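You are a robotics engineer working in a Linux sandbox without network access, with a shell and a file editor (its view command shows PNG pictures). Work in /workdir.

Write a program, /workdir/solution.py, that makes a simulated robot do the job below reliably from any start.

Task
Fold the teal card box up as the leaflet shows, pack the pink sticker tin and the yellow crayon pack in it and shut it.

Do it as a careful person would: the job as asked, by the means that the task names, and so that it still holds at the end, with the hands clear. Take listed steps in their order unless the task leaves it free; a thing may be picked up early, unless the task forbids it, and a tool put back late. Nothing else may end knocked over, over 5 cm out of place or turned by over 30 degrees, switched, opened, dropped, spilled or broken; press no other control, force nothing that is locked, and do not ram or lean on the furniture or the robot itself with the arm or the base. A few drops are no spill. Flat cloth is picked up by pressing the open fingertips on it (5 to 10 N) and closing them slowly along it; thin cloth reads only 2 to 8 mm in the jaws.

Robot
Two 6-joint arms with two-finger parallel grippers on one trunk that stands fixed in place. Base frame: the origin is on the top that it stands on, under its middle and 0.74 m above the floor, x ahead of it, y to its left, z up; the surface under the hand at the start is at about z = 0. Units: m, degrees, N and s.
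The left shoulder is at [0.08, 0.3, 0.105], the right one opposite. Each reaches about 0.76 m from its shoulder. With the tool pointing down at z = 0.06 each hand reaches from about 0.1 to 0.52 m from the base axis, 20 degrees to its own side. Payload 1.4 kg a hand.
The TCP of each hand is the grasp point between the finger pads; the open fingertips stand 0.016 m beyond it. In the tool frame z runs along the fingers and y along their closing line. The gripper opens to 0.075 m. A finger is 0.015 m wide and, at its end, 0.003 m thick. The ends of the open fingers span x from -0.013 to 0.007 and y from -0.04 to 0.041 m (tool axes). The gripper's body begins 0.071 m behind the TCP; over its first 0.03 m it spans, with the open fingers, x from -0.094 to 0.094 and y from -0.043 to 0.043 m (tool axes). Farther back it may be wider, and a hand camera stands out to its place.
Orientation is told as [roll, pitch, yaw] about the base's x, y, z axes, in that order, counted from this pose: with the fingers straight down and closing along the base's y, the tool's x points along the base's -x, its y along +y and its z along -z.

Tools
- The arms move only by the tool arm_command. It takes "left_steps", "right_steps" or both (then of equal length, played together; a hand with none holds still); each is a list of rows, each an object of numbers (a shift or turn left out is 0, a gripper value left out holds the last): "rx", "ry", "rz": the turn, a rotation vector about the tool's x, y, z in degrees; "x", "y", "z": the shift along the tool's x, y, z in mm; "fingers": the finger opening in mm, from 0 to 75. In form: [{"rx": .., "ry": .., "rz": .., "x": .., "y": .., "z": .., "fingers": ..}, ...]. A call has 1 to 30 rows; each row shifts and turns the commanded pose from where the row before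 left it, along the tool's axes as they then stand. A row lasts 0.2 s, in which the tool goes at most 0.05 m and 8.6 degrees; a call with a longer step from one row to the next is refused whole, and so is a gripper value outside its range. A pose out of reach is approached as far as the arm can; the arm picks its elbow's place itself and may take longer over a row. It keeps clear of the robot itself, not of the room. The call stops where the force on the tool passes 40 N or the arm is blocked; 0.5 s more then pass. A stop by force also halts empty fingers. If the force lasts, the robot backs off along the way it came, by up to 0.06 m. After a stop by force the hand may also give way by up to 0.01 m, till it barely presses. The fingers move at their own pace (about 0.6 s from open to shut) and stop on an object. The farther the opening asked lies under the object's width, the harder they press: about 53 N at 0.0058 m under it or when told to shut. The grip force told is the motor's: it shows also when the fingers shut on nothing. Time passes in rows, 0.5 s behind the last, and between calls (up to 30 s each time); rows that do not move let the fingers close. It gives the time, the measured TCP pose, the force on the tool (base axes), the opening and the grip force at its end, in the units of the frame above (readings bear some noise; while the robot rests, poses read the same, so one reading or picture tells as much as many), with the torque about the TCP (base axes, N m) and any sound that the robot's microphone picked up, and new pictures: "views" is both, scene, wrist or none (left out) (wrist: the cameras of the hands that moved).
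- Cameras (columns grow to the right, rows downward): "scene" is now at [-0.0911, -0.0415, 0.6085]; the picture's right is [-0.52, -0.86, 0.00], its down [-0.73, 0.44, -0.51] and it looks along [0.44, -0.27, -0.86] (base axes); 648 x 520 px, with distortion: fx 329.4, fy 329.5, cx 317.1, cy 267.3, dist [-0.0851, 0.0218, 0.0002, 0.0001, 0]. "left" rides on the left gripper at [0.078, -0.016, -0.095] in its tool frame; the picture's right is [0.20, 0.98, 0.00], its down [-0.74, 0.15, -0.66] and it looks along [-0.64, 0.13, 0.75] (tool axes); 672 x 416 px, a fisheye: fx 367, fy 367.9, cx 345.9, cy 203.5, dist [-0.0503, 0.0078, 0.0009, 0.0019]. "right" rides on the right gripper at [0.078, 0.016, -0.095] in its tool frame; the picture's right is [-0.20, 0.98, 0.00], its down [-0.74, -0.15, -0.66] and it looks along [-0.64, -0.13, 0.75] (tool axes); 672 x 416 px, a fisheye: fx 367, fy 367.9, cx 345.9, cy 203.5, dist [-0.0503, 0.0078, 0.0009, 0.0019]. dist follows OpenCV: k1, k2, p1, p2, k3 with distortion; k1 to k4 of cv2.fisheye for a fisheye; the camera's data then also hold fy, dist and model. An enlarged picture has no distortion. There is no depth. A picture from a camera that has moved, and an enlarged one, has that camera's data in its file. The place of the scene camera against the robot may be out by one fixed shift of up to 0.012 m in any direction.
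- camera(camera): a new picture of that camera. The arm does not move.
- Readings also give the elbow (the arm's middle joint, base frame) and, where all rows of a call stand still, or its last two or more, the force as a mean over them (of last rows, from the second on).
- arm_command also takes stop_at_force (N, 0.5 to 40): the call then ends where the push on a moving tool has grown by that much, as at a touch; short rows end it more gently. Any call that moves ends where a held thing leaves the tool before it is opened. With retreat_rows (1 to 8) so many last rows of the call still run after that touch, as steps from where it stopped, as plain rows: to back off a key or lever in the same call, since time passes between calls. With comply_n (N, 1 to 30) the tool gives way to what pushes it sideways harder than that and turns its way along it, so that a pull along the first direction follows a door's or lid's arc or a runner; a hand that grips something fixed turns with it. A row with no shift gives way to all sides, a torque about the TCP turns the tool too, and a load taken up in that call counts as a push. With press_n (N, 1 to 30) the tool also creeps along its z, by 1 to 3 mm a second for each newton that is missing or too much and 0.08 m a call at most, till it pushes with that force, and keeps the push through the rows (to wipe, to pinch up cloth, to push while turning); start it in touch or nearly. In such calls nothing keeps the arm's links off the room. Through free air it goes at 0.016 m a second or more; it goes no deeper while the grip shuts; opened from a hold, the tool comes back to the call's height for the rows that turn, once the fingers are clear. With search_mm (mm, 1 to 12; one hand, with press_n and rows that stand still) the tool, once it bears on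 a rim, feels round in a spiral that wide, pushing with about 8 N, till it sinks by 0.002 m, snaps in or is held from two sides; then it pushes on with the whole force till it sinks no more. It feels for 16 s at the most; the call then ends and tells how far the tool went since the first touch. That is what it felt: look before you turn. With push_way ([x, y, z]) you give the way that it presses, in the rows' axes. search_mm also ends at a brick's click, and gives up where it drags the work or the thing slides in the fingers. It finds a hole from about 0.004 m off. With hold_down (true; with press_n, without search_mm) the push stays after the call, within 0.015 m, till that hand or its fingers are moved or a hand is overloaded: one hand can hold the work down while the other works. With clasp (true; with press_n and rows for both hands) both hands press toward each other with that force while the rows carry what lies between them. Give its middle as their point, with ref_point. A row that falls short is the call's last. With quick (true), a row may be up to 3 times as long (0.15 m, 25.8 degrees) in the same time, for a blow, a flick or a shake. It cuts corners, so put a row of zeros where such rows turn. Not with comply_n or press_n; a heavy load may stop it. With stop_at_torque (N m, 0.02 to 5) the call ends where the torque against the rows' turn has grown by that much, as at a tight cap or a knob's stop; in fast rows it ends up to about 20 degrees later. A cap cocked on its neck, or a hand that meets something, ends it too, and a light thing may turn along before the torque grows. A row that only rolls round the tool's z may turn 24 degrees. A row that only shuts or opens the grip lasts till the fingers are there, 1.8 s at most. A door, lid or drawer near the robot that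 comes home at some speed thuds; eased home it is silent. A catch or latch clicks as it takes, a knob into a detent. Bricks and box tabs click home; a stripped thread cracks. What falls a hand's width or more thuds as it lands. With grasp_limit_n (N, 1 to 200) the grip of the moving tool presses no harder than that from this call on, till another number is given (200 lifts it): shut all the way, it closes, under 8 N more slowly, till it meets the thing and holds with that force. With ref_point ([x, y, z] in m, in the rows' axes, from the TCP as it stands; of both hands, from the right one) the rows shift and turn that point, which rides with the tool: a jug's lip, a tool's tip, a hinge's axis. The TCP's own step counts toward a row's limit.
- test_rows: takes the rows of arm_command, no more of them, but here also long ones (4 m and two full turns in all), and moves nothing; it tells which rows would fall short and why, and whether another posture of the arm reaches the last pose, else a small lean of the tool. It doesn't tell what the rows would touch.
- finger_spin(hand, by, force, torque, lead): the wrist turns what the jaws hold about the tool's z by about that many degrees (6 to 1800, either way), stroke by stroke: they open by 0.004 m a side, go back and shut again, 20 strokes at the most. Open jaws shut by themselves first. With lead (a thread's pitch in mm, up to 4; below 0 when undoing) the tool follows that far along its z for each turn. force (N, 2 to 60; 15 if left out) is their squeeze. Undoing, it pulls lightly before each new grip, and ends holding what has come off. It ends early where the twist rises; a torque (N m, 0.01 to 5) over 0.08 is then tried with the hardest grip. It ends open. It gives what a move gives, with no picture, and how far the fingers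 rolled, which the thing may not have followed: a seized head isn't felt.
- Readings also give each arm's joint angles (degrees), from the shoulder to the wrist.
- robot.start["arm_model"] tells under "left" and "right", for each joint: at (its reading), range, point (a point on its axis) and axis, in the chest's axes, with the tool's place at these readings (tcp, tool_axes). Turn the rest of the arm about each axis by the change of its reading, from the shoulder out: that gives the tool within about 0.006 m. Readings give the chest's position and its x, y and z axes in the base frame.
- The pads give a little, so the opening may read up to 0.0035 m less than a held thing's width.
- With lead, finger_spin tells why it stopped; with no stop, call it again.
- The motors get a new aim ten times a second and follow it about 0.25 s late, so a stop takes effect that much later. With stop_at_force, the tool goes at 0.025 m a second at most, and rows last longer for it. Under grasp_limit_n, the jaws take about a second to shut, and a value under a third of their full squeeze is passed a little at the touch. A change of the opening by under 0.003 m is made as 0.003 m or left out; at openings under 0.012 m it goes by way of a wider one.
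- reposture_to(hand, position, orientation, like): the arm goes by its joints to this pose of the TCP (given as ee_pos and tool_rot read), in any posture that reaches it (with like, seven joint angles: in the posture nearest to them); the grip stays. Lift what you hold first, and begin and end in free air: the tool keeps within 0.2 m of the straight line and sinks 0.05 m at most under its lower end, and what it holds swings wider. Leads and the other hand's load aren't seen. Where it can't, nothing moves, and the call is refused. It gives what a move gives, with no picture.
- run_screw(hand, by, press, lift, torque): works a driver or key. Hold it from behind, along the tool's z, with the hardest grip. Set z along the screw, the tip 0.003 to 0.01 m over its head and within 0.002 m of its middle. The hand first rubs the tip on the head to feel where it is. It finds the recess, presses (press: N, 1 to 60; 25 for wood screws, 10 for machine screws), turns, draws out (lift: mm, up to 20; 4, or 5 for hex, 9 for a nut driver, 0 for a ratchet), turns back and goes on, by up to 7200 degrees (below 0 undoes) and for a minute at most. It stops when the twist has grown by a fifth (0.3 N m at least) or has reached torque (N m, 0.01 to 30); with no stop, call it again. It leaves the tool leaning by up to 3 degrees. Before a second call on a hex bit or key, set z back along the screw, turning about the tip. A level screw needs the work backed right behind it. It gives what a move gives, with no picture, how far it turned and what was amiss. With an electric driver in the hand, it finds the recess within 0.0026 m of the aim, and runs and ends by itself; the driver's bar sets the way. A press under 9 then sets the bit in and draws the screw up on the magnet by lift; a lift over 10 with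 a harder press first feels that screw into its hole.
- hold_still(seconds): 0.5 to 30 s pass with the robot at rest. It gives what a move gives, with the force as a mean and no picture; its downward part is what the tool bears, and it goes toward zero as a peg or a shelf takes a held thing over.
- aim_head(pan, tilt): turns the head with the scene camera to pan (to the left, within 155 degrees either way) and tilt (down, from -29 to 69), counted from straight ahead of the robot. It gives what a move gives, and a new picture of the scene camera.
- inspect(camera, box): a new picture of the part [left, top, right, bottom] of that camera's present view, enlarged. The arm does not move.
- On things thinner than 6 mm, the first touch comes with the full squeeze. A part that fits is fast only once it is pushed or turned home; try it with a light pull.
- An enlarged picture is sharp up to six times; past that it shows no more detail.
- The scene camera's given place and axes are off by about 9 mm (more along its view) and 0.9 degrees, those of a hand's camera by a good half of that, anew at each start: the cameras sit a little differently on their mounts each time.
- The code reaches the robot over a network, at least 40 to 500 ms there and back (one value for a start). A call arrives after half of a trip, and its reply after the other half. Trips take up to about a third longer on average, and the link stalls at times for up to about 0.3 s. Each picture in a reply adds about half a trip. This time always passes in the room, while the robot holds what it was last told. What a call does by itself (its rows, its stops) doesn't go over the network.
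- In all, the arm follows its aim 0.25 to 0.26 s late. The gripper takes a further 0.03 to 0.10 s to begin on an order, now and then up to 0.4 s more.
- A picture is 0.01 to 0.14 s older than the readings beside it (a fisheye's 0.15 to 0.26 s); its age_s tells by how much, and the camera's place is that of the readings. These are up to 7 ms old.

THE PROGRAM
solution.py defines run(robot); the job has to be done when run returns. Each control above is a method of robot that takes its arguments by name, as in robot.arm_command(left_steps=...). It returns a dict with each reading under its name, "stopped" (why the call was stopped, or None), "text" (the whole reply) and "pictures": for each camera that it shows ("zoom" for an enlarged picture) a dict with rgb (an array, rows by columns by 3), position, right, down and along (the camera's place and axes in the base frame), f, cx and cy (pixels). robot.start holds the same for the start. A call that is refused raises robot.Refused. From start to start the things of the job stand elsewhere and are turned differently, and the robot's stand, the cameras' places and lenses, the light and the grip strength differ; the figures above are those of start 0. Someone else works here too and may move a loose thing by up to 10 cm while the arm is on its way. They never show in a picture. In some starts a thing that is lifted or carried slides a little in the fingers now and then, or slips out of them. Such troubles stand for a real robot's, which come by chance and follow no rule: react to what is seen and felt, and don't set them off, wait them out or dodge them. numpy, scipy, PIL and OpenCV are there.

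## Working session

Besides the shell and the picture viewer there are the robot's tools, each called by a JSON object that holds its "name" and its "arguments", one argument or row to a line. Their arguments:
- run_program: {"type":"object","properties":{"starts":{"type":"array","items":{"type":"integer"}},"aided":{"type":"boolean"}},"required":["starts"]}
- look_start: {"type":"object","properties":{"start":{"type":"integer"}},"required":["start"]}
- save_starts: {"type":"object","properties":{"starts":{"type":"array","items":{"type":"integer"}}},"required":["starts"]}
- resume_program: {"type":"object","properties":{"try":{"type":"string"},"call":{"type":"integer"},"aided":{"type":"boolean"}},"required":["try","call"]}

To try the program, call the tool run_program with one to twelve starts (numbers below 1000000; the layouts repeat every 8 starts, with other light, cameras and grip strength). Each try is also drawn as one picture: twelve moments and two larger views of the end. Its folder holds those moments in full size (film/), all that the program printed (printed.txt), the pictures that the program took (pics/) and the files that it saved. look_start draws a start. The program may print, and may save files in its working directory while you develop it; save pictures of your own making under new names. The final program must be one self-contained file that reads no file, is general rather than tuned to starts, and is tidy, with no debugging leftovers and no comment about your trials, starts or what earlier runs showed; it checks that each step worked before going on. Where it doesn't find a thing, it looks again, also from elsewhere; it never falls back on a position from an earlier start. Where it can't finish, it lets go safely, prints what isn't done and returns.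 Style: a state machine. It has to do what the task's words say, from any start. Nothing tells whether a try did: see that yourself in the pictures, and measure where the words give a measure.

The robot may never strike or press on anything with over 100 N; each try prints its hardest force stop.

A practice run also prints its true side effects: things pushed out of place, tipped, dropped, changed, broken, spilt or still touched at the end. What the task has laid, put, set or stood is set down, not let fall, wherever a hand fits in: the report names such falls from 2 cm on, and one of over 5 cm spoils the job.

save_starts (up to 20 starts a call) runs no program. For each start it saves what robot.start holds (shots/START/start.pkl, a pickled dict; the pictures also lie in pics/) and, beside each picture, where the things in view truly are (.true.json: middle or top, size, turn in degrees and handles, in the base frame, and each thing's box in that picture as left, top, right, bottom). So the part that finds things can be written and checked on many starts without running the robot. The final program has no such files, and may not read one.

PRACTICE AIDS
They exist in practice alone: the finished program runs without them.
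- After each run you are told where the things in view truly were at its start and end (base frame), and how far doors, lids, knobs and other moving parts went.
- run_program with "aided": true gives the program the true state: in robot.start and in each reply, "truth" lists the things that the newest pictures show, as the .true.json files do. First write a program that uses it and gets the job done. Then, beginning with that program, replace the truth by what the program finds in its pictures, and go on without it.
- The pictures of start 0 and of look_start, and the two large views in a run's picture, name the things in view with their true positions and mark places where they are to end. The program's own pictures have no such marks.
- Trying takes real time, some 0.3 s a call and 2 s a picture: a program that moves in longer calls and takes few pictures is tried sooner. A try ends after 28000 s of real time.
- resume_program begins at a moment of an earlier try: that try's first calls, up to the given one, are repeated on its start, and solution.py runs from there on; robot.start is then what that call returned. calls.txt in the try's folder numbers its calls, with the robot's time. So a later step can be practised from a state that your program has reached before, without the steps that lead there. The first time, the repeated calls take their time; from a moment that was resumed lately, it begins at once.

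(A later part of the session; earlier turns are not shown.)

```bash
cd /workdir && cat dev/oo.sh; for s in 0 5; do echo "== $s"; cut -c1-230 runs/060_start$s/out.txt; done
```

```text
#!/bin/bash
# oo.sh RUNNUM : short logs of a batch
cd /workdir; for d in runs/$1_start*; do echo "== $d"; grep -v -E '^   (hold|gripped|back|round|pinch|roll|over|error|  \.)|^(mount|solve|leaflet|pink|yellow)|^    at|^  File|^    [ ~^]' $d/out.txt | sed -E 's/array|np.float64//g; s/ at \[/ [/; s/\| STATE/S/' | cut -c1-${2:-150}; done
== 0
    at [ 156. -147.    5.] err [13.7 -9.4 -0.2]  |  | STATE 4
mount left [-1.   7.3 -1.9] [-0.   0.1  0.  -0.1]
mount right [-3.3  3.8  9.3] [ 0.  -0.1 -0.1  0.1]
solve [-9.7 -1.   1.4  0.8  0.7 -0.1  2.   2.5  0.5  0.8  0.2 -0.1 -0.9 -0.9 -1.5] rms [0.3 0.3 0.1 0.9 0.9 0.9]
    at [ 156. -147.    5.] err [4.4 1.2 1.1]  |  | STATE 35
leaflet [ 478.1 -202.4 -107. ] ([0.471, -0.211, 0.133], -108.0) table [309.5 -93.9   0.8]
pink sticker tin (array([  77.6, -492.5,   89.4]), np.float64(26.505652047545126)) ([0.079, -0.51, 0.009], -1.0)
yellow crayon pack (array([ 245.9, -489. ,  157. ]), np.float64(9.00336056880303)) ([0.233, -0.492, 0.008], -22.0)
-- LiftEdge right side 20.0 right (0, 0, -1) [] call 35
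   pinch r tip [ 2.1 24.9 -1. ] lag [ 2.2 -4.5 -0.1] F [-4.4 -0.5 24.3] gap 65.1 box 157 -147 5 0 
   roll r tip [ 0.9 24.5 16.3] lag [ 1.   0.6 -7.1] F [-0.3 -0.5 -0.2] gap 35.2 box 168 -148 6 0 rs=9
   look 318 0.97 at [ 164. -148.    6.] err [4.  0.6 0.8]  | rs=9 | STATE 48
-- FoldOver right side 12.4 right (30, -15, 0, 1) [array([-50.,  60.,   3.])] call 48
   hold l tip [-49.1  60.5   3.6] lag [ 0.9  0.4 -0. ] F [-1.2  3.1 17.9] gap 0.0 box 164 -148 6 0 
   error 1.3
   over r tip [ 29.3 -62.3  15.2] lag [-0.7 -0.6 -1.4] F [ 0.6 -0.5  1.6] gap 35.9 box 163 -149 5 0 
   press r tip [ 29.6 -64.2   2.1] lag [-0.3 -2.7 -0.1] F [ 5.   0.6 24.5] gap 35.5 box 163 -149 5 0 
   look 319 0.93 at [ 163. -149.    5.] err [4.6 0.8 0.9] rs+45 rfe-6 rbe-4 |  | STATE 67
-- FoldOver right side 17.8 right (-15, -30, 12, 1) [array([-50.,  60.,   3.])] call 67
   register left 118 0.83 [ 0.8  0.9 -1.7]
   hold l tip [-50.   60.6   3.9] lag [0.  0.5 0. ] F [-1.4  1.6 18.3] gap 0.0 box 163 -149 5 0 
   register right 129 0.4 [ 2.8 -0.  -0.7]
HITCH fold_sides the box is not where it was seen
   look 318 0.96 at [ 163. -149.    5.] err [4.7 0.9 1.2]  |  | STATE 84
-- FoldOver right side 12.4 right (30, -15, 0, 1) [array([-50.,  60.,   3.])] call 84
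   hold l tip [-50.7  61.8   3.4] lag [-0.7  1.7  0. ] F [-0.6  2.5 18.2] gap 0.0 box 163 -149 5 0 
   error 1.4
   over r tip [ 30.2 -61.2  15.7] lag [ 0.2  0.5 -1. ] F [-0.1  1.2  0.3] gap 35.9 box 162 -150 5 0 
   press r tip [ 30.3 -63.5   2.2] lag [ 0.4 -2.  -0.1] F [ 5.2  0.9 23.6] gap 35.5 box 162 -150 5 0 
   look 319 0.91 at [ 162. -150.    5.] err [5.1 1.1 1.3] rs+45 rfe-66 rbe-4 |  | STATE 103
-- FoldOver right side 17.8 right (-15, -30, 12, 1) [array([-50.,  60.,   3.])] call 103
   register left 126 0.76 [ 0.7  1.2 -2.2]
   hold l tip [-50.6  61.1   3.4] lag [-0.6  1.  -0. ] F [-0.1  1.9 17.7] gap 0.0 box 162 -150 5 0 
   register right 118 0.44 [ 2.2  1.6 -0.2]
HITCH fold_sides the box is not where it was seen
   look 318 0.97 at [ 163. -150.    5.] err [4.1 1.2 1. ]  |  | STATE 120
-- FoldOver right side 12.4 right (30, -15, 0, 1) [array([-50.,  60.,   3.])] call 120
   hold l tip [-50.1  61.7   3.6] lag [-0.1  1.6  0.1] F [-0.4  0.8 17.6] gap 0.0 box 163 -150 5 0 
   error 1.8
   over r tip [ 28.7 -61.4  16.1] lag [-1.3  0.3 -1. ] F [0.2 0.7 0.2] gap 35.9 box 162 -151 4 0 
   press r tip [ 29.5 -64.5   2. ] lag [-0.4 -2.9 -0.1] F [ 4.8 -0.1 24.3] gap 35.5 box 162 -151 4 0 
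   look 319 0.93 at [ 162. -151.    4.] err [4.6 1.4 1.1] rs+45 rfe-6 rbe-4 |  | STATE 139
-- FoldOver right side 17.8 right (-15, -30, 12, 1) [array([-50.,  60.,   3.])] call 139
   register left 127 0.77 [ 1.1  1.3 -2. ]
   hold l tip [-50.2  61.4   3.1] lag [-0.2  1.3  0. ] F [-1.3  2.8 18. ] gap 0.0 box 162 -151 4 0 
   register right 128 0.39 [ 2.6 -0.4 -0.7]
HITCH fold_sides the box is not where it was seen
   look 317 0.97 at [ 162. -151.    4.] err [4.6 1.5 1.1]  |  | STATE 156
Traceback (most recent call last):
  File "solution.py", line 1807, in run
    try: main(begin(robot))
         ~~~~^^^^^^^^^^^^^^
  File "solution.py", line 1838, in main
    machine(b,b.fold_sides,'crease_lid_parts')
    ~~~~~~~^^^^^^^^^^^^^^^^^^^^^^^^^^^^^^^^^^^
  File "solution.py", line 1831, in machine
    try: st=st()
            ~~^^
  File "solution.py", line 1683, in fold_sides
    self.lay_over(name, (-30, -15, 0, 15, 30), {name: [168]}, 24, spots, {name: 86} | dict.fromkeys(ears, -35), ears)
    ~~~~~~~~~~~~~^^^^^^^^^^^^^^^^^^^^^^^^^^^^^^^^^^^^^^^^^^^^^^^^^^^^^^^^^^^^^^^^^^^^^^^^^^^^^^^^^^^^^^^^^^^^^^^^^^^^
  File "solution.py", line 1670, in lay_over
    self.work(FoldOver(self.box, name, places, shape, force, spots, touched), folds)
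    ~~~~~~~~~^^^^^^^^^^^^^^^^^^^^^^^^^^^^^^^^^^^^^^^^^^^^^^^^^^^^^^^^^^^^^^^^^^^^^^^
  File "solution.py", line 1642, in work
    self.count(f"{type(stroke).__name__} {list(folds)}", 6)
    ~~~~~~~~~~^^^^^^^^^^^^^^^^^^^^^^^^^^^^^^^^^^^^^^^^^^^^^
  File "solution.py", line 1648, in count
    raise Stuck(f"{what} failed {most} times")
<run_path>.Stuck: FoldOver ['right side', 'right front ear', 'right back ear'] failed 6 times

== 5
    at [ 184. -140.   -9.] err [  7.9 -11.2  -0.2]  |  | STATE 4
mount left [ -0.6   0.1 -10.5] [-0.1  0.2  0.2 -0.2]
mount right [ 0.6  5.3 -8. ] [-0.1 -0.2  0.1  0.2]
solve [-3.7  5.5  0.9 -0.5  0.9 -1.   0.1  3.7  1.5  0.6  0.1 -0.4 -1.6 -0.8 -0.3] rms [0.2 0.4 0.2 2.  0.7 0.6]
    at [ 184. -140.   -9.] err [8.7 2.  0.7]  |  | STATE 36
leaflet [536.4 -72.8 -83.2] ([0.527, -0.08, 0.133], -83.0) table [ 327.8 -102.3    0.3]
pink sticker tin (array([  56.3, -454.7,  160.9]), np.float64(8.174559980387317)) ([0.042, -0.456, 0.009], -19.0)
yellow crayon pack (array([ 248.6, -496.8,  152.4]), np.float64(9.158310664168955)) ([0.234, -0.498, 0.008], -28.0)
-- LiftEdge right side 20.0 right (0, 0, -1) [] call 36
   pinch r tip [ 2.1 25.6 -0.5] lag [ 2.2 -3.9 -0.1] F [-2.9 -0.6 24.1] gap 65.4 box 186 -140 -8 0 
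   roll r tip [ 0.5 26.3 18.8] lag [ 0.6  2.3 -5.3] F [ 0.2 -3.1  6.9] gap 46.8 box 192 -143 -8 0 rs=8
   look 344 0.99 at [ 190. -143.   -8.] err [8.6 1.9 0.7]  | rs=8 | STATE 49
-- FoldOver right side 16.9 right (15, -30, 12, 1) [array([-50.,  60.,   3.])] call 49
   hold l tip [-50.9  61.    4.2] lag [-0.9  1.   0.1] F [ 0.5 -0.  18.1] gap 0.0 box 190 -143 -8 0 
   error 3.4
   over r tip [  7.8 -45.6  23.1] lag [-7.2 15.7  2.1] F [ 8.1  4.6 22.2] gap 35.7 box 189 -143 -9 0 rfe=-16 rbe=-16 rs=143
   press r tip [  7.8 -48.1  18.5] lag [-7.2 13.1  0.6] F [ 5.8  4.1 19.5] gap 35.7 box 189 -143 -9 0 rfe=-51 rbe=-54 rs=154
   look 384 0.99 at [ 189. -143.   -9.] err [8.8 1.2 0.6]  | rs=84 rfe=-23 rbe=-24 | STATE 67
MOVE [237.8 -21.8  37.1] 8.6
-- Carry  17.4 right  [] call 67
   gripped r tip [95.8  0.2 33.4] lag [0.6 0.2 0.1] F [0.8 0.3 1.2] gap 2.4 box 189 -143 -9 0 
   look 389 0.98 at [231. -25.  36.] err [7.3 2.1 0.7]  |  | STATE 76
-- LiftEdge left side 20.0 left (0, 0, -1) [] call 76
   pinch l tip [ 3.3 28.1 -2.8] lag [ 3.3 -1.4  0.1] F [-3.4  1.5 26.1] gap 65.7 box 229 -26 36 0 
   roll l tip [ 2.3 24.8 12.9] lag [ 2.2  0.8 -8.8] F [-0.4 -2.4  6.8] gap 38.5 box 224 -30 36 0 ls=6
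   look 375 0.97 at [227. -27.  36.] err [7.  1.9 0.6]  | ls=6 | STATE 90
-- LiftEdge left side 20.0 left (0, 0, -1) [] call 90
   pinch l tip [ 1.8 28.5 -2.9] lag [ 1.8 -0.9  0.1] F [-2.   1.1 26.2] gap 65.2 box 224 -29 36 0 
   roll l tip [ 0.4 25.9 14.1] lag [ 0.4  1.8 -7.3] F [-2.3 -3.6 10. ] gap 42.8 box 219 -33 35 0 ls=10
   look 372 0.98 at [221. -30.  36.] err [7.3 1.7 0.7]  | ls=10 | STATE 104
-- FoldOver left side 10.3 right (0, -15, 0, 1) [array([ 50., -60.,   3.])] call 104
   hold l tip [ 50.3 -58.4   3.4] lag [0.3 1.6 0. ] F [-0.   0.6 18.1] gap 0.0 box 221 -30 36 0 
   error 3.1
   over r tip [  0.  -62.9  19. ] lag [ 0.  -1.2  0.5] F [-0.2  0.6  0.8] gap 36.4 box 221 -30 36 0 
   press r tip [ -0.1 -61.7   4.3] lag [-0.2  0.1  0. ] F [ 4.1  1.7 24.1] gap 36.3 box 221 -30 36 0 
   look 380 0.98 at [221. -30.  35.] err [7.6 1.6 0.8]  |  | STATE 122
-- FoldOver left side 10.5 right (30, -30, -25, 1) [array([ 50., -60.,   3.])] call 122
   hold l tip [ 49.7 -58.5   3.6] lag [-0.3  1.5  0. ] F [-0.5  2.6 17.2] gap 0.0 box 221 -30 36 0 
   error 5.9
   over r tip [ 30.1 -61.1  23.8] lag [0.1 0.2 0.4] F [ 0.6 -0.1  0.6] gap 36.4 box 222 -30 36 0 
   press r tip [ 30.1 -59.2   2. ] lag [ 0.3  1.8 -0. ] F [-5.7  7.3 28.9] gap 36.4 box 222 -30 35 0 
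   look 379 0.98 at [222. -30.  36.] err [6.9 1.8 0.5]  |  | STATE 141
-- FoldOver left side 10.4 right (30, -30, -25, 1) [array([ 50., -60.,   3.])] call 141
   hold l tip [ 49.3 -59.2   3.6] lag [-0.7  0.8  0. ] F [ 0.7  1.2 19.8] gap 0.0 box 222 -30 35 0 
   error 3.0
STOPPED call 151 stopped in row 3 (right hand): the force on the tool passed its limit at 48 N (the readings are from after the stop); the commanded pose is now the measured one {'left_ee_pos': [0.2943, -0.0461, 0.022], 'left_ft_f
HITCH fold_sides right arm: stopped in row 3 (right hand): the force on the tool passed its limit at 48 N (the readings are from after the stop); the commanded pose is now the measured one
   look 380 0.97 at [222. -30.  36.] err [6.8 1.8 0.5]  |  | STATE 164
-- FoldOver left side 10.4 right (30, -30, -25, 1) [array([ 50., -60.,   3.])] call 164
   hold l tip [ 50.5 -59.5   3.7] lag [0.5 0.5 0.1] F [ 0.3  1.4 19.7] gap 0.0 box 222 -30 35 0 
   error 6.7
   over r tip [ 29.8 -61.6  25.8] lag [-0.2 -0.3  1.5] F [ 0.7 -1.   1.7] gap 36.4 box 222 -30 35 0 
   press r tip [ 29.  -59.9   4.2] lag [-1.   1.3 -0.1] F [-3.9  7.6 26.9] gap 36.4 box 222 -30 35 0 
   look 380 0.98 at [222. -30.  35.] err [7.  1.9 0.6]  |  | STATE 183
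-- FoldOver left side 10.4 right (30, -30, -25, 1) [array([ 50., -60.,   3.])] call 183
   hold l tip [ 48.7 -59.5   3.7] lag [-1.3  0.5  0. ] F [ 0.3 -1.2 17.3] gap 0.0 box 222 -30 35 0 
   error 6.0
   over r tip [ 28.5 -60.3  24.2] lag [-1.5  1.   0.7] F [ 0.7 -0.5  1.2] gap 36.4 box 222 -30 35 0 
   press r tip [ 28.  -58.4   1.6] lag [-1.8  2.6  0. ] F [-5.1  9.1 29.1] gap 36.4 box 222 -30 35 0 
   look 380 0.98 at [222. -30.  35.] err [7.2 2.  0.7]  |  | STATE 202
-- FoldOver left side 10.4 right (30, -30, -25, 1) [array([ 50., -60.,   3.])] call 202
   hold l tip [ 49.6 -59.1   4.2] lag [-0.4  0.9  0. ] F [ 0.   1.1 17.8] gap 0.0 box 222 -30 35 0 
   error 4.9
   over r tip [ 29.3 -61.4  21.9] lag [-0.7 -0.2 -0.5] F [-0.8  1.4  0.9] gap 36.4 box 222 -30 35 0 
   press r tip [ 28.7 -59.1   3.5] lag [-1.2  2.1 -0.1] F [-4.9  6.2 25.7] gap 36.4 box 222 -30 35 0 
   look 380 0.99 at [222. -30.  35.] err [7.4 2.2 0.8]  |  | STATE 221
Traceback (most recent call last):
  File "solution.py", line 1807, in run
    try: main(begin(robot))
         ~~~~^^^^^^^^^^^^^^
  File "solution.py", line 1838, in main
    machine(b,b.fold_sides,'crease_lid_parts')
    ~~~~~~~^^^^^^^^^^^^^^^^^^^^^^^^^^^^^^^^^^^
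  File "solution.py", line 1831, in machine
    try: st=st()
            ~~^^
  File "solution.py", line 1683, in fold_sides
    self.lay_over(name, (-30, -15, 0, 15, 30), {name: [168]}, 24, spots, {name: 86} | dict.fromkeys(ears, -35), ears)
    ~~~~~~~~~~~~~^^^^^^^^^^^^^^^^^^^^^^^^^^^^^^^^^^^^^^^^^^^^^^^^^^^^^^^^^^^^^^^^^^^^^^^^^^^^^^^^^^^^^^^^^^^^^^^^^^^^
  File "solution.py", line 1670, in lay_over
    self.work(FoldOver(self.box, name, places, shape, force, spots, touched), folds)
    ~~~~~~~~~^^^^^^^^^^^^^^^^^^^^^^^^^^^^^^^^^^^^^^^^^^^^^^^^^^^^^^^^^^^^^^^^^^^^^^^
  File "solution.py", line 1642, in work
    self.count(f"{type(stroke).__name__} {list(folds)}", 6)
    ~~~~~~~~~~^^^^^^^^^^^^^^^^^^^^^^^^^^^^^^^^^^^^^^^^^^^^^
  File "solution.py", line 1648, in count
    raise Stuck(f"{what} failed {most} times")
<run_path>.Stuck: FoldOver ['left side', 'left front ear', 'left back ear'] failed 6 times
```

```bash
cd /workdir && for s in 1 2 3; do echo "== $s"; grep -v -E '^   (hold|gripped|back|round|pinch|roll|  \.)|^(mount|solve|leaflet|pink|yellow)|^    at|^  File|^    [ ~^]' runs/060_start$s/out.txt | sed -E 's/array|np.float64//g; s/ at \[/ [/; s/\| STATE/S/' | cut -c1-170; done
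```

```text
== 1
-- LiftEdge right side 20.0 left (0, 0, 1) [] call 38
STOPPED call 44 stopped in row 1 (left hand): the force on the tool passed its limit at 40 N (the readings are from after the stop); the commanded pose is now the measure
HITCH fold_sides left arm: stopped in row 1 (left hand): the force on the tool passed its limit at 40 N (the readings are from after the stop); the commanded pose is now 
   look 341 0.99 [188. 108.  38.] err [11.6 -0.9 -0.1]  |  S 50
-- LiftEdge right side 20.0 left (0, 0, 1) [] call 50
   look 340 0.98 [191. 115.  38.] err [11.5 -1.1 -0.2]  | rs=9 S 62
-- FoldOver right side 16.2 left (0, -30, -12, 1) [([-50., -60.,   3.])] call 62
   error 2.9
   over l tip [  3.1 -51.5  24.2] lag [3.1 9.8 3.8] F [-0.3  3.7 25.1] gap 35.8 box 191 116 38 0 rs=145 rbe=-21 rfe=-21
   press l tip [  4.9 -55.3  18.7] lag [4.8 6.  0.2] F [-0.1  3.7 23. ] gap 35.8 box 191 116 38 0 rs=161 rbe=-77 rfe=-77
   look 386 0.98 [191. 116.  38.] err [11.1 -1.3 -0.2]  | rs=88 rfe=-38 rbe=-38 S 80
MOVE [ 322.1 -165.3   37.7] 5.0
-- Carry  15.7 left  [] call 80
   look 397 0.98 [ 305. -165.   37.] err [10.7 -1.   0. ]  |  S 90
-- LiftEdge left side 20.0 right (0, 0, -1) [] call 90
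   look 384 0.97 [ 303. -166.   37.] err [10.8 -0.9 -0.1]  | ls=8 S 103
-- FoldOver left side 7.9 right (-30, -30, 0, -1) [([ 50., 110.,   3.])] call 103
   error 2.7
   over r tip [-24.6 -31.4  14.9] lag [ 5.4 29.9 -5.3] F [-1.6  5.8  4.4] gap 36.5 box 318 -164 42 0 iw=6 fw=2 wt=7 ls=82
   press r tip [-26.  -35.6   1.8] lag [ 4.1 25.9 -1.2] F [-3.9  7.5 24.5] gap 36.5 box 322 -162 43 1 iw=3 fw=2 wt=4 ls=77
   look 388 0.94 [ 337. -158.   49.] err [10.6 -0.9 -0.2] lfe+6 wt+6 iw+13 bw-3 | ls=45 bw=3 S 123
-- FoldOver left side 13.9 right (0, -30, 0, -1) [([ 50., 110.,   3.])] call 123
   error 2.8
   over r tip [  2.4 -51.5  23.9] lag [2.4 9.8 3.6] F [-3.7  6.5 23.7] gap 36.2 box 337 -158 49 0 iw=4 fw=6 wt=5 lfe=-11 ls=143 lbe=-10
   press r tip [  2.1 -54.3  20.8] lag [2.1 7.  0.1] F [-3.5  6.3 22.6] gap 35.8 box 337 -158 49 0 iw=4 fw=6 wt=5 lfe=-30 ls=150 lbe=-30
   look 459 0.92 [ 337. -158.   49.] err [10.9 -0.8 -0.1] rfe+3 fw-3 wt+6 iw+12 | ls=83 lfe=-14 lbe=-14 S 141
-- TurnEar right back ear 14.0 right (12, -1) [([-50., 240.,   3.])] call 141
   register left 228 0.95 [ 1.3  6.2 -4.7]
   look 479 0.93 [ 337. -159.   49.] err [11.4 -0.4  0.3] rfe+3 fw-3 wt+7 iw+12 | rbe=82 S 159
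-- TurnEar left back ear 10.6 right (0, 1) [([ 50., 240.,   3.])] call 159
   look 495 0.93 [ 338. -159.   49.] err [10.8 -0.4 -0. ] rfe+3 fw-3 wt+7 iw+11 | lbe=83 S 176
-- TurnEar right front ear 7.5 right (0, -1) [([ -0., 170.,   3.])] call 176
HITCH turn_ears right arm: row 9 (row 9: joint 4 at its end (1 is at the shoulder); short by 0.013 m and 1.0 degrees)
   look 487 0.93 [ 332. -147.   54.] err [10.4 -1.3 -0.2] wt+7 iw+11 | rs=70 rfe=-32 S 187
MOVE None -300
-- TurnEar right front ear -12.0 None None [] call 187
HITCH turn_ears no hand can reach
   look 486 0.94 [ 332. -147.   54.] err [10.4 -1.3 -0.2] wt+8 iw+10 |  S 188
MOVE None -300
-- TurnEar right front ear -12.0 None None [] call 188
HITCH turn_ears no hand can reach
   look 487 0.94 [ 332. -147.   54.] err [10.4 -1.3 -0.2] wt+8 iw+10 |  S 189
MOVE None -300
-- TurnEar right front ear -12.0 None None [] call 189
HITCH turn_ears no hand can reach
   look 489 0.93 [ 332. -147.   54.] err [10.4 -1.4 -0.2] wt+8 iw+10 |  S 190
== 2
-- LiftEdge right side 20.0 left (0, 0, 1) [] call 37
   look 322 0.98 [169. 127.  12.] err [ 8.  -2.1 -1.6]  | rs=6 S 49
-- LiftEdge right side 20.0 left (0, 0, 1) [] call 49
   look 323 0.99 [171. 128.  12.] err [ 7.9 -2.4 -1.6]  | rs=10 S 61
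-- FoldOver right side 14.4 left (0, -22, 0, 1) [([-50., -60.,   3.])] call 61
   error 3.6
   over l tip [  0.2 -51.1  24.6] lag [ 0.2 10.5  4.7] F [ 3.6  3.1 24.6] gap 35.8 box 171 128 12 0 rbe=-18 rs=144 rfe=-18
   press l tip [  0.6 -55.8  15.5] lag [0.5 5.8 0.2] F [ 4.   1.7 24. ] gap 35.8 box 171 128 12 0 rbe=-77 rs=161 rfe=-77
   look 368 0.99 [171. 129.  12.] err [ 8.4 -3.  -1.6]  | rs=86 rfe=-37 rbe=-37 S 79
MOVE [219.4 126.   25.2] 0.5
-- Carry  20.0 left  [] call 79
   look 375 0.99 [211. 129.  27.] err [ 8.1 -4.  -1.7]  |  S 88
-- LiftEdge left side 20.0 left (0, 0, -1) [] call 88
   look 375 0.99 [210. 129.  27.] err [ 8.2 -4.1 -1.6]  | ls=8 S 100
MOVE [238.2 124.9  25.1] 5.2
-- Carry  20.0 left  [] call 100
   look 372 0.98 [228. 127.  27.] err [ 7.5 -4.6 -1.7]  |  S 109
-- LiftEdge left side 20.0 left (0, 0, -1) [] call 109
   look 368 0.99 [229. 128.  27.] err [ 7.6 -4.3 -1.8]  | ls=12 S 122
-- FoldOver left side 7.7 left (15, -30, -12, -1) [([  50., -170.,    3.])] call 122
   register left 158 0.97 [-3.7  0.7 -5.1]
   error 5.2
   over l tip [ 20.5 -54.   26.5] lag [5.5 7.3 3.8] F [-4.   4.2 11.7] gap 36.1 box 240 137 23 0 lbe=-52 ls=139 lfe=-3
   press l tip [ 23.  -55.7  20.2] lag [ 8.   5.6 -0.3] F [-5.8  3.4 23. ] gap 35.8 box 240 137 23 0 lbe=-49 ls=148 lfe=-25
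   look 422 0.78 [259. 138.  21.] err [ 8.9 -5.7 -2.1] rs-95 rfe+72 rbe+61 bw+61 l+38 | ls=86 lfe=-10 lbe=-23 S 140
MOVE [187.9 132.3 -40.8] -0.2
-- Carry  13.7 right  [] call 140
   register right 192 0.53 [-1.  -4.  -1.1]
HITCH fold_sides the box is not where it was seen
   look 424 0.91 [259. 137.  21.] err [ 9.  -4.8 -1.8] rs-95 rfe+72 rbe+61 llw+3 |  S 147
MOVE [188.  132.2   4.3] 6.4
-- Carry  16.6 left  [] call 147
   register left 172 0.81 [-2.8 -1.7 -2.2]
HITCH fold_sides no clear way for the left arm
Traceback (most recent call last):
<run_path>.Hitch: no clear way for the left arm

During handling of the above exception, another exception occurred:

Traceback (most recent call last):
<run_path>.Hitch: no clear way for the left arm

== 3
-- LiftEdge right side 20.0 left (0, 0, 1) [] call 36
   look 290 0.98 [198. 112.  -9.] err [-0.2  1.6  1.4]  | rs=7 S 48
-- LiftEdge right side 20.0 left (0, 0, 1) [] call 48
   look 293 0.99 [199. 115. -10.] err [0.1 1.4 1.5]  | rs=12 S 60
-- FoldOver right side 15.1 left (-30, -22, 0, -1) [([-50., -60.,   3.])] call 60
   register left 130 0.98 [ 3.6 -4.2  4.5]
   error 2.9
   over l tip [-23.7 -43.4  21.3] lag [ 6.3 18.1  2.1] F [-3.6  3.5 20.5] gap 36.1 box 198 116 -9 0 rbe=-12 rs=141 rfe=-12
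   press l tip [-24.2 -45.9  17. ] lag [ 5.8 15.7 -0.6] F [-4.7  3.6 24.7] gap 35.9 box 198 116 -9 0 rbe=-30 rs=148 rfe=-30
   look 323 0.98 [198. 116.  -9.] err [0.2 1.6 1.4]  | rs=81 rfe=-12 rbe=-12 S 78
MOVE [278.2 157.6   7.6] 11.4
-- Carry  20.0 left  [] call 78
   look 350 0.99 [279. 151.   6.] err [-1.   3.2  1.2]  |  S 87
-- FoldOver right side 10.9 left (-30, -22, -12, -1) [([-50., -60.,   3.])] call 87
   register left 141 0.97 [ 6.9 -1.8  4.4]
   error 2.4
   over l tip [-29.  -53.8  24. ] lag [1.  7.8 5.3] F [-8.6  1.4 21.7] gap 36.3 box 278 152 7 0 rbe=-40 rs=151 rfe=-40
   press l tip [-28.7 -54.9  20.4] lag [ 1.3  6.7 -0.1] F [-7.9  2.8 23.6] gap 36.3 box 278 152 7 0 rbe=-49 rs=154 rfe=-55
   look 359 0.99 [278. 152.   7.] err [-1.3  3.2  1.3]  | rs=90 rfe=-28 rbe=-25 S 106
-- LiftEdge left side 18.8 left (-30, 0, -1) [] call 106
STOPPED call 113 stopped in row 1 (left hand): the force on the tool passed its limit at 40 N (the readings are from after the stop); the commanded pose is now the measur
HITCH fold_sides left arm: stopped in row 1 (left hand): the force on the tool passed its limit at 40 N (the readings are from after the stop); the commanded pose is now 
   look 359 0.99 [279. 153.   7.] err [-0.7  3.2  1.6]  |  S 119
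-- LiftEdge left side 18.8 left (-30, 0, -1) [] call 119
STOPPED call 126 stopped in row 1 (left hand): the force on the tool passed its limit at 40 N (the readings are from after the stop); the commanded pose is now the measur
HITCH fold_sides left arm: stopped in row 1 (left hand): the force on the tool passed its limit at 40 N (the readings are from after the stop); the commanded pose is now 
   look 358 0.99 [280. 153.   7.] err [-0.7  3.7  1.6]  |  S 132
-- LiftEdge left side 18.8 left (-30, 0, -1) [] call 132
   look 356 0.99 [279. 153.   7.] err [-1.3  3.6  1.3]  | ls=7 S 145
-- FoldOver left side 13.4 right (-30, -30, -25, 1) [([ 0., 60.,  3.])] call 145
   error 4.8
   over r tip [-29.5 -59.2  22.8] lag [0.5 2.1 0.5] F [-3.5  1.2 -0.7] gap 35.9 box 283 150 9 0 
   press r tip [-30.5 -58.5   5.1] lag [-0.4  2.7  0.1] F [-6.3  5.3 23.7] gap 35.9 box 283 150 9 0 
   look 356 0.99 [283. 150.   9.] err [-0.6  3.2  1.6]  |  S 163
-- FoldOver left side 13.4 right (-30, -30, -25, 1) [([-0., 60.,  3.])] call 163
   error 4.1
   over r tip [-31.1 -61.7  19.8] lag [-1.1 -0.5 -1.8] F [-0.  -0.7  1. ] gap 35.9 box 290 146 11 0 
   press r tip [-31.8 -61.    4.5] lag [-1.6  0.2  0.1] F [-7.2  5.4 21.8] gap 35.9 box 290 146 11 0 
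   look 356 0.99 [290. 147.  11.] err [-0.7  3.   1.5]  |  S 181
-- FoldOver left side 13.8 right (-15, -30, -25, 1) [([ 0., 60.,  3.])] call 181
   error 4.6
   over r tip [-16.  -61.3  21.5] lag [-1.   0.  -0.6] F [0.4 0.4 0.1] gap 35.9 box 295 144 14 0 rfe=-23
   press r tip [-16.3 -60.8   5. ] lag [-1.2  0.4  0.1] F [-7.4  6.2 23.6] gap 35.9 box 295 144 14 0 rfe=-23
   look 351 0.99 [295. 144.  14.] err [-1.2  3.4  1.3]  | rfe=-23 S 199
-- FoldOver left side 13.8 right (-15, -30, -25, 1) [([ 0., 60.,  3.])] call 199
   error 4.5
   over r tip [-14.7 -60.   23.6] lag [0.3 1.3 1.7] F [0.6 0.8 1.5] gap 35.9 box 297 142 15 0 rfe=-18
   press r tip [-15.2 -59.4   5.3] lag [-0.1  1.8  0.1] F [-6.2  5.  24.3] gap 35.9 box 297 142 15 0 rfe=-18
   look 344 0.99 [297. 142.  15.] err [-0.7  3.5  1.3]  | rfe=-18 S 217
-- FoldOver left side 13.8 right (-15, -30, -25, 1) [([ 0., 60.,  3.])] call 217
   error 4.6
   over r tip [-15.2 -61.2  21.7] lag [-0.2  0.1 -0.4] F [-0.8  1.2  0.5] gap 35.9 box 301 139 16 0 rfe=-11
   press r tip [-15.6 -60.6   5.6] lag [-0.5  0.6  0.1] F [-6.2  5.9 24. ] gap 35.9 box 301 139 16 0 rfe=-11
   look 340 0.99 [299. 139.  16.] err [-0.5  4.1  1.6]  | rfe=-13 S 235
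-- FoldOver left side 13.8 right (-15, -30, -25, 1) [([ 0., 60.,  3.])] call 235
   error 4.7
   over r tip [-14.6 -51.7  29.2] lag [0.4 9.6 6.9] F [-3.1  6.2 18.4] gap 36.1 box 303 137 18 0 rfe=-6 lbe=-17 ls=143 lfe=-17
   press r tip [-14.3 -57.   17.8] lag [0.7 4.3 0. ] F [-5.4  7.4 25.7] gap 35.9 box 303 137 18 0 rfe=-6 lbe=-78 ls=161 lfe=-78
   look 447 1.00 [302. 137.  18.] err [-0.7  4.   1.4]  | ls=86 rfe=-8 lfe=-38 lbe=-38 S 253
-- TurnEar right back ear 17.0 left (12, -1) [([ -50., -110.,    3.])] call 253
   look 445 0.99 [302. 137.  17.] err [-0.4  4.2  1.4]  | rbe=82 S 270
MOVE [301.6  21.2  18.8] 12.6
-- Carry  20.0 left  [] call 270
   look 514 0.99 [303.  18.  17.] err [2.9 4.  1.6]  | rfe=-15 S 279
-- TurnEar left back ear 9.6 right (0, 1) [([ 50., 240.,   3.])] call 279
   look 506 0.98 [303.  18.  17.] err [2.4 3.7 1.5]  | lbe=82 S 296
-- LiftEdge inner wall 19.2 right (20, 0, -1) [] call 296
   look 509 0.99 [301.  10.  18.] err [2.3 3.7 1.4] wt-3 iw+3 | iw=10 S 310
-- TurnEar right front ear 17.0 right (12, -1) [([-50., 170.,   3.])] call 310
   register right 223 0.82 [ 2.5 -1.4  3.7]
   look 513 0.99 [301.  10.  18.] err [2.3 3.6 1.4] wt-3 iw+4 | rfe=82 S 327
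-- TurnEar left front ear 17.0 right (12, 1) [([ 50., 170.,   3.])] call 327
   look 505 0.98 [301.   9.  18.] err [2.2 4.3 1.5] wt-3 iw+4 | lfe=82 S 344
-- FoldOver inner wall 12.9 right (-20, -30, 0, -1) [([ 0., 40.,  3.])] call 344
   error 1.4
   over r tip [-18.1 -97.1 112.8] lag [ 1.9  4.3 -2.3] F [1.9 1.  0.3] gap 35.9 box 301 9 18 0 rs=85 rfe=89 iw=21 wt=8 fw=87 ls=84 lfe=89
   look 509 0.98 [302.   8.  18.] err [2.7 4.6 1.6] wt+4 | ls=84 fw=41 iw=12 S 361
MOVE [264.7 172.6   4.8] 5.5
-- Carry  18.4 left  [] call 361
   register left 203 0.83 [ 1.6 -0.8  3.7]
   look 447 0.95 [262. 166.   3.] err [-0.4  3.   1.5]  |  S 370
-- RollInnerWall  11.4 right (-45, -24, 1) [([90.4, 20. , 33.5]), ([ 75., -76.,  83.])] call 370
   down r tip [-44.4 -89.7  26.7] lag [ -2.9 -18.9   4.2] F [ 3.9 -7.3 12.2] gap 39.9 box 260 168 2 0 rs=92 rfe=89 iw=27 wt=44 fw=66 lfe=86
   squeezed r tip [-44.4 -98.   23.1] lag [ -3.3 -17.4   0.5] F [ 3.3 -1.5  8.2] gap 39.9 box 259 168 2 0 rs=92 rfe=89 iw=28 wt=53 fw=56 lfe=84
   pressed l tip [ 99.9 -81.3  40.3] lag [17.9 -4.5 -0.4] F [5.4 0.1 9.3] gap 0.0 box 262 174 -2 1 rs=90 rfe=87 iw=29 wt=51 fw=54
HITCH roll_inner_wall the inner wall has not gone down
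   look 512 0.95 [248. 178.  -5.] err [-0.9  2.7  1.4]  | rs=90 rfe=87 fw=45 wt=28 iw=18 S 405
```

```bash
cd /workdir && for s in 4 6 7; do echo "== $s"; grep -v -E '^   (hold|gripped|back|round|pinch|roll|  \.)|^(mount|solve|leaflet|pink|yellow)|^    |^  File' runs/060_start$s/out.txt | sed -E 's/array|np.float64//g; s/ at \[/ [/; s/\| STATE/S/' | cut -c1-160; done
```

```text
== 4
-- LiftEdge right side 20.0 left (0, 0, 1) [] call 39
   look 324 0.98 [179. 116.  18.] err [10.   0.  -0.4]  | rs=8 S 53
-- FoldOver right side 14.4 left (0, -22, 0, 1) [([-50., -60.,   3.])] call 53
   error 2.8
   over l tip [ -0.5 -53.3  25.1] lag [-0.5  8.2  5.9] F [ 3.4  3.  25. ] gap 35.6 box 179 116 18 0 rbe=-21 rs=146 rfe=-21
   press l tip [ -0.5 -57.8  15.6] lag [-0.6  3.7  0.1] F [ 3.9  1.6 24.3] gap 35.6 box 179 117 18 0 rbe=-78 rs=161 rfe=-78
   look 372 0.98 [180. 117.  18.] err [ 9.7 -0.6 -0.5]  | rs=88 rfe=-39 rbe=-39 S 71
MOVE [249.7 116.4  17.3] 3.4
-- Carry  20.0 left  [] call 71
   look 337 0.99 [235. 116.  17.] err [10.7 -1.  -0.3]  |  S 80
-- LiftEdge left side 20.0 left (0, 0, -1) [] call 80
STOPPED call 87 stopped in row 1 (left hand): the force on the tool passed its limit at 40 N (the readings are from after the stop); the commanded pose is now t
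HITCH fold_sides left arm: stopped in row 1 (left hand): the force on the tool passed its limit at 40 N (the readings are from after the stop); the commanded po
   look 336 0.99 [239. 118.  17.] err [10.1 -0.7 -0.3]  |  S 93
-- LiftEdge left side 20.0 left (0, 0, -1) [] call 93
STOPPED call 99 stopped in row 1 (left hand): the force on the tool passed its limit at 40 N (the readings are from after the stop); the commanded pose is now t
HITCH fold_sides left arm: stopped in row 1 (left hand): the force on the tool passed its limit at 40 N (the readings are from after the stop); the commanded po
   look 336 0.99 [240. 119.  17.] err [10.4 -0.3 -0.3]  |  S 105
-- LiftEdge left side 20.0 left (0, 0, -1) [] call 105
STOPPED call 111 stopped in row 1 (left hand): the force on the tool passed its limit at 40 N (the readings are from after the stop); the commanded pose is now 
HITCH fold_sides left arm: stopped in row 1 (left hand): the force on the tool passed its limit at 40 N (the readings are from after the stop); the commanded po
   look 335 0.99 [241. 120.  17.] err [10.2 -0.2 -0.4]  |  S 117
-- LiftEdge left side 20.0 left (0, 0, -1) [] call 117
   look 334 0.99 [240. 121.  17.] err [10.4 -0.9 -0.3]  | ls=8 S 129
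-- FoldOver left side 6.6 right (-30, -15, -25, 1) [([ 0., 60.,  3.])] call 129
   error 3.3
   over r tip [-35.5 -61.3  19. ] lag [-5.5  0.5  0.4] F [-0.3  0.8  0.6] gap 36.0 box 246 117 19 0 
   press r tip [-35.4 -59.6   3.7] lag [-5.3  2.   0. ] F [-6.4  4.  24.2] gap 36.0 box 246 117 19 0 
   look 332 0.99 [245. 117.  19.] err [11.  -0.8 -0.3]  |  S 147
-- FoldOver left side 9.8 right (-30, -22, -25, 1) [([-0., 60.,  3.])] call 147
   error 4.2
   over r tip [-29.  -62.5  20.6] lag [ 1.  -0.9  0.1] F [-0.5  0.1  1. ] gap 36.0 box 251 113 21 0 
   press r tip [-29.3 -60.5   5.7] lag [0.8 0.9 0.1] F [-6.6  5.5 24. ] gap 36.0 box 251 113 21 0 
   look 330 0.98 [251. 113.  21.] err [10.6 -0.8 -0.2]  |  S 165
-- FoldOver left side 9.8 left (30, -30, -12, -1) [([  50., -110.,    3.])] call 165
   error 3.7
   over l tip [ 36.  -54.4  28.4] lag [6.  6.9 7.2] F [-6.9  5.5 26.7] gap 35.8 box 254 117 19 0 lbe=-8 ls=142 lfe=-8
   press l tip [ 35.9 -57.   25.1] lag [ 6.   4.3 -0.1] F [-5.8  2.9 20.9] gap 35.8 box 254 117 19 0 lbe=-28 ls=149 lfe=-28
   look 451 0.99 [254. 117.  19.] err [11.4 -0.4 -0. ]  | ls=84 lfe=-12 lbe=-12 S 183
-- TurnEar right back ear 15.8 left (12, -1) [([ -50., -170.,    3.])] call 183
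   look 449 0.99 [254. 117.  19.] err [11.2 -0.3 -0.1]  | rbe=82 S 200
MOVE [225.2  76.7  33.8] -32.4
-- Carry  20.0 left  [] call 200
   look 491 0.98 [214.  81.  33.] err [10.7 -0.8 -0.1]  |  S 209
MOVE [244.7  80.2  18.3] -24.4
-- Carry  20.0 left  [] call 209
   look 480 0.98 [235.  79.  19.] err [10.1 -1.  -0.3]  |  S 218
MOVE [225.1  78.   33.6] -40.9
-- Carry  20.0 left  [] call 218
   look 491 0.97 [214.  80.  33.] err [10.2 -0.1 -0.2]  |  S 227
MOVE None -54.0
-- TurnEar left back ear -12.0 None None [] call 227
HITCH turn_ears no hand can reach
   look 491 0.98 [214.  80.  33.] err [10.2 -0.1 -0.2]  |  S 228
MOVE None -54.1
-- TurnEar left back ear -12.0 None None [] call 228
HITCH turn_ears no hand can reach
   look 492 0.97 [214.  80.  33.] err [10.2 -0.1 -0.2]  |  S 229
== 6
-- LiftEdge right side 20.0 right (0, 0, -1) [] call 36
   look 367 0.99 [ 223. -124.    1.] err [-5.5  3.3  1.2]  | rs=9 S 49
-- FoldOver right side 9.6 right (-30, -15, 0, -1) [([-50.,  60.,   3.])] call 49
   error 2.7
   over r tip [-28.5 -48.6  22.8] lag [ 1.5 13.2  4.7] F [-1.7  1.2 21.1] gap 36.0 box 223 -124 1 0 rbe=-14 rs=142 rfe=-14
   press r tip [-28.2 -51.1  17.5] lag [ 1.8 10.6  0.3] F [-2.5  1.7 19.6] gap 36.0 box 223 -124 1 0 rbe=-53 rs=154 rfe=-53
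   look 411 1.00 [ 223. -124.    1.] err [-5.1  3.1  1.4]  | rs=84 rfe=-32 rbe=-32 S 67
MOVE [ 257.9 -120.9    2. ] 4.7
-- Carry  20.0 right  [] call 67
   look 428 1.00 [ 262. -123.    0.] err [-5.   4.4  1.4]  |  S 76
-- LiftEdge left side 18.8 right (30, 0, 1) [] call 76
   look 415 0.99 [ 260. -123.    0.] err [-5.1  3.6  1.4]  | ls=7 S 89
-- LiftEdge left side 18.8 right (30, 0, 1) [] call 89
   look 413 1.00 [ 261. -124.    0.] err [-5.1  4.3  1.6]  | ls=12 S 102
-- FoldOver left side 7.6 left (15, -15, 25, -1) [([ 50., -60.,   3.])] call 102
   error 4.4
   over l tip [ 16.9 -51.6  25.9] lag [ 1.9 10.1  6.1] F [ 4.8  2.8 16.7] gap 36.0 box 265 -120 -2 0 lfe=-12 ls=142 lbe=-12
   press l tip [ 16.7 -56.9  15.4] lag [ 1.6  4.8 -0. ] F [ 6.   2.2 17.6] gap 36.0 box 265 -120 -2 0 lfe=-73 ls=160 lbe=-73
   look 522 1.00 [ 265. -120.   -2.] err [-5.2  4.4  1.4]  | ls=82 lfe=-35 lbe=-35 S 120
-- TurnEar right back ear 19.0 left (12, -1) [([  -0., -110.,    3.])] call 120
   look 512 0.98 [ 265. -120.   -2.] err [-5.1  4.4  1.4]  | rbe=36 S 137
-- TurnEar right back ear 11.6 right (0, -1) [([-50., 240.,   3.])] call 137
   look 522 0.98 [ 273. -126.    1.] err [-5.2  4.2  1.4]  | rbe=78 S 154
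-- TurnEar left back ear 19.0 left (12, -1) [([  50., -110.,    3.])] call 154
   look 522 0.99 [ 274. -126.    0.] err [-5.4  4.6  1.3]  | ls=85 lbe=35 S 171
-- TurnEar left back ear 12.8 right (6, 1) [([ 50., 240.,   3.])] call 171
   look 521 0.99 [ 274. -126.    0.] err [-5.1  4.5  1.4]  | lbe=74 S 188
-- TurnEar left back ear 15.4 left (-6, 1) [([  50., -110.,    3.])] call 188
   look 517 0.99 [ 276. -125.   -1.] err [-5.3  4.8  1.4]  | lbe=82 S 205
-- LiftEdge inner wall 18.1 right (0, 0, -1) [] call 205
   register right 67 1.0 [0.2 4.6 2.6]
   look 518 0.99 [ 273. -130.    0.] err [-4.5  4.5  1.4] wt-6 iw+6 | iw=8 S 218
MOVE [ 228.5 -125.5    1.4] 14.2
-- Carry  20.0 right  [] call 218
   look 523 0.98 [ 238. -129.    0.] err [-5.5  3.7  1.1] wt-6 iw+6 |  S 227
-- TurnEar right front ear 17.0 right (12, -1) [([-50., 170.,   3.])] call 227
   register right 234 0.76 [-0.   1.   2.5]
   look 523 0.98 [ 238. -129.    0.] err [-5.3  3.6  1.2] wt-6 iw+6 | rfe=82 S 244
MOVE [232.7  34.6   1.2] 11.8
-- Carry  18.4 left  [] call 244
   look 519 0.99 [242.  31.  -0.] err [-8.7  3.8  1.3] wt-6 iw+6 |  S 253
-- TurnEar left front ear 17.2 right (6, -1) [([50., 40.,  3.])] call 253
   look 509 0.98 [242.  31.  -0.] err [-8.6  3.8  1.3] wt-5 iw+5 | lfe=34 S 270
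-- TurnEar left front ear 17.0 right (12, 1) [([ 50., 170.,   3.])] call 270
   look 509 0.98 [242.  31.  -0.] err [-8.6  3.8  1.3] wt-5 iw+6 | lfe=82 S 287
-- FoldOver inner wall 7.4 right (-20, -30, 0, -1) [([ 0., 40.,  3.])] call 287
   error 2.1
   over r tip [-17.2 -98.4 115.1] lag [ 2.8  3.1 -0.8] F [0.2 1.9 1. ] gap 36.0 box 243 30 0 0 iw=18 wt=8 lfe=89 rs=82 fw=88 rfe=89 ls=83
   look 510 0.99 [243.  30.  -0.] err [-8.4  3.7  1.4] wt+4 | rs=82 ls=83 fw=41 iw=10 S 304
-- RollInnerWall  6.5 right (-45, -24, 1) [([90.4, 45. , 33.5]), ([ 75., -76.,  83.])] call 304
   register right 147 0.73 [-0.2  1.   0.5]
   down r tip [-42.1 -67.8  30.5] lag [2.3 0.3 7.9] F [-4.7 -5.6 26.7] gap 32.6 box 243 30 -1 0 iw=109 wt=34 lfe=90 rs=92 fw=89 rfe=90
   squeezed r tip [-41.  -73.6  30.1] lag [3.3 4.7 7.5] F [-3.1 -3.5 20.6] gap 20.1 box 243 30 -1 0 iw=116 wt=44 lfe=90 rs=92 fw=90 rfe=90 ls=86
   pressed l tip [ 76.7 -74.2  63.8] lag [ 1.1  1.1 -0.3] F [-0.5  1.3 20.3] gap 0.0 box 243 30 -1 1 iw=120 wt=60 lfe=90 rs=89 fw=90 rfe=90 ls=88
SOUND heard click, click
   pressed l tip [ 75.6 -71.8  54.5] lag [-0.4  3.  -0.2] F [-1.3  2.5 29. ] gap 0.0 box 243 30 -1 1 iw=100 wt=80 lfe=90 rs=89 fw=90 rfe=90 ls=89
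   pressed l tip [ 73.9 -76.9  52.9] lag [-0.7 -1.6 -0.4] F [-1.9  3.1 31. ] gap 0.0 box 244 30 -1 5 bw=-2 iw=90 wt=90 lfe=90 rs=89 fw=90 rfe=90 ls=89
   look 504 0.91 [259.  30.  -6.] err [-8.5  3.9  1.3] rfe-9 lfe-13 fw-3 wt-85 iw-89 | rs=90 ls=89 rfe=90 lfe=90 fw=90 wt=90 iw=90 S 336
-- RollInnerWall  8.6 right (-45, -24, 1) [([90.4, 45. , 33.5]), ([ 75., -76.,  83.])] call 336
   register left 209 0.73 [-0.5  1.8  4.1]
   register right 175 0.55 [2.  0.3 0.4]
HITCH roll_inner_wall the box is not where it was seen
   look 501 0.91 [259.  30.  -7.] err [-8.6  4.   1.4] rfe-8 lfe-13 fw-3 wt-85 iw-89 |  S 350
== 7
-- LiftEdge right side 19.4 right (-15, 0, -1) [] call 41
   look 337 0.98 [ 269. -212.   50.] err [-10.7  -2.9  -0.8]  | rs=8 S 56
MOVE [ 178.3 -254.9   49.1] 12.0
-- Drag  19.0 left  [] call 56
   look 288 0.97 [ 215. -243.   51.] err [-11.   -1.6  -0.6]  |  S 66
-- FoldOver right side 13.4 left (-30, -30, -25, 1) [([ -0., -60.,   3.])] call 66
   error 4.2
   over l tip [-29.4 -50.4  28.9] lag [ 0.6 10.9  7.1] F [-5.5  5.3 18.4] gap 36.2 box 211 -243 53 0 rbe=-12 rs=142 rfe=-12
   press l tip [-29.2 -55.2  20.4] lag [0.8 6.1 0. ] F [-6.3  5.4 18.3] gap 36.0 box 211 -243 53 0 rbe=-72 rs=160 rfe=-72
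   look 325 0.96 [ 211. -243.   53.] err [-11.5  -2.4  -0.9]  | rs=83 rfe=-36 rbe=-36 S 84
MOVE [ 239.5 -245.4   67.2] 4.9
-- Carry  20.0 right  [] call 84
   look 319 0.95 [ 250. -243.   67.] err [-11.1  -2.7  -0.8]  |  S 93
-- LiftEdge left side 8.0 right (-30, -10, -1) [] call 93
STOPPED call 100 stopped in row 1 (right hand): the force on the tool passed its limit at 40 N (the readings are from after the stop); the commanded pose is now
HITCH fold_sides right arm: stopped in row 1 (right hand): the force on the tool passed its limit at 40 N (the readings are from after the stop); the commanded 
   look 320 0.94 [ 249. -242.   67.] err [-10.8  -2.7  -0.6]  |  S 106
-- LiftEdge left side 7.5 right (-30, -10, -1) [] call 106
   look 322 0.94 [ 247. -242.   67.] err [-11.3  -3.   -0.9]  | ls=4 S 119
MOVE None 5.7
-- LiftEdge left side 5.7 right (-30, -10, -1) [] call 119
   look 320 0.93 [ 245. -241.   67.] err [-11.   -2.9  -0.7]  | ls=7 S 132
MOVE None 4.6
-- LiftEdge left side 4.6 right (-30, -10, -1) [] call 132
   look 322 0.93 [ 243. -242.   67.] err [-10.9  -2.7  -0.9]  |  S 145
MOVE [ 272.1 -244.7   51.2] 3.2
-- Carry  20.0 right  [] call 145
   look 372 0.94 [ 285. -241.   52.] err [-11.4  -2.5  -0.6]  |  S 154
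-- FoldOver left side 6.6 right (-30, -15, -25, -1) [([50., 60.,  3.])] call 154
   error 5.5
   over r tip [-29.4 -62.5  21.2] lag [ 0.6 -0.8  0.3] F [-1.5 -0.2  1. ] gap 36.5 box 293 -242 55 0 ls=11
   press r tip [-27.  -61.7   6. ] lag [3.  0.  0.3] F [-12.8   1.   24.2] gap 36.2 box 293 -242 55 0 ls=11
   look 396 0.94 [ 294. -243.   55.] err [-11.5  -2.9  -0.8] lbe-57 | ls=11 S 173
-- FoldOver left side 12.4 right (-30, -30, -25, -1) [([50., 60.,  3.])] call 173
   error 5.4
   over r tip [-30.1 -60.9  21.7] lag [-0.1  0.4 -1.3] F [0.7 0.  1.2] gap 36.5 box 304 -244 58 0 rfe=-28
   press r tip [-26.9 -60.8   7.1] lag [3.  0.5 0.3] F [-13.9   4.   27.9] gap 36.0 box 304 -244 58 0 rfe=-28
   look 371 0.93 [ 304. -244.   58.] err [-10.9  -3.5  -0.8]  | rfe=-28 S 192
-- FoldOver left side 13.8 right (-15, -30, -25, -1) [([50., 60.,  3.])] call 192
   error 5.6
   over r tip [ -5.3 -50.5  29.5] lag [ 9.7 10.8  6.3] F [-4.9  5.2 13.5] gap 36.7 box 312 -245 61 0 lfe=-11 ls=141 lbe=-11 rfe=-15
   press r tip [  2.5 -48.   21.9] lag [17.5 13.2  1.3] F [-7.9  5.2 23.4] gap 36.5 box 312 -245 61 0 lfe=-29 ls=148 lbe=-31 rfe=-15
   look 363 0.94 [ 312. -247.   61.] err [-11.5  -3.   -0.7] lfe-6 | ls=82 rfe=-18 lfe=-12 lbe=-13 S 210
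-- TurnEar right back ear 17.6 left (0, -1) [([-50., -40.,   3.])] call 210
   register left 167 0.83 [-0.2 -1.1  0.5]
   look 385 0.92 [ 312. -247.   60.] err [-11.2  -3.1  -0.5] rfe-48 lfe-6 | rs=88 rbe=35 S 228
MOVE [ 220.8 -210.1   59.8] 11.6
-- Carry  20.0 right  [] call 228
   look 377 0.96 [ 261. -212.   68.] err [-11.1  -3.1  -1.1]  | rfe=-27 lbe=-9 S 237
-- TurnEar right back ear 14.1 left (-6, 1) [([ -50., -110.,    3.])] call 237
   look 347 0.95 [ 259. -213.   69.] err [-10.4  -3.   -0.8]  | rbe=83 S 255
MOVE [ 228.6 -136.    37.8] -3.1
-- Carry  20.0 right  [] call 255
HITCH turn_ears no clear way for the right arm
   look 349 0.95 [ 259. -213.   69.] err [-10.4  -2.9  -0.8]  |  S 256
MOVE [ 228.6 -135.9   37.8] -3.5
-- Carry  20.0 right  [] call 256
HITCH turn_ears no clear way for the right arm
   look 349 0.95 [ 259. -213.   69.] err [-10.4  -2.9  -0.8]  |  S 257
MOVE [ 228.6 -135.9   37.8] -3.6
-- Carry  20.0 right  [] call 257
HITCH turn_ears no clear way for the right arm
   look 348 0.95 [ 259. -213.   69.] err [-10.4  -2.9  -0.8]  |  S 258
MOVE [ 228.6 -135.9   37.8] -3.5
-- Carry  20.0 right  [] call 258
HITCH turn_ears no clear way for the right arm
   look 349 0.95 [ 259. -213.   69.] err [-10.4  -2.9  -0.8]  |  S 259
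```

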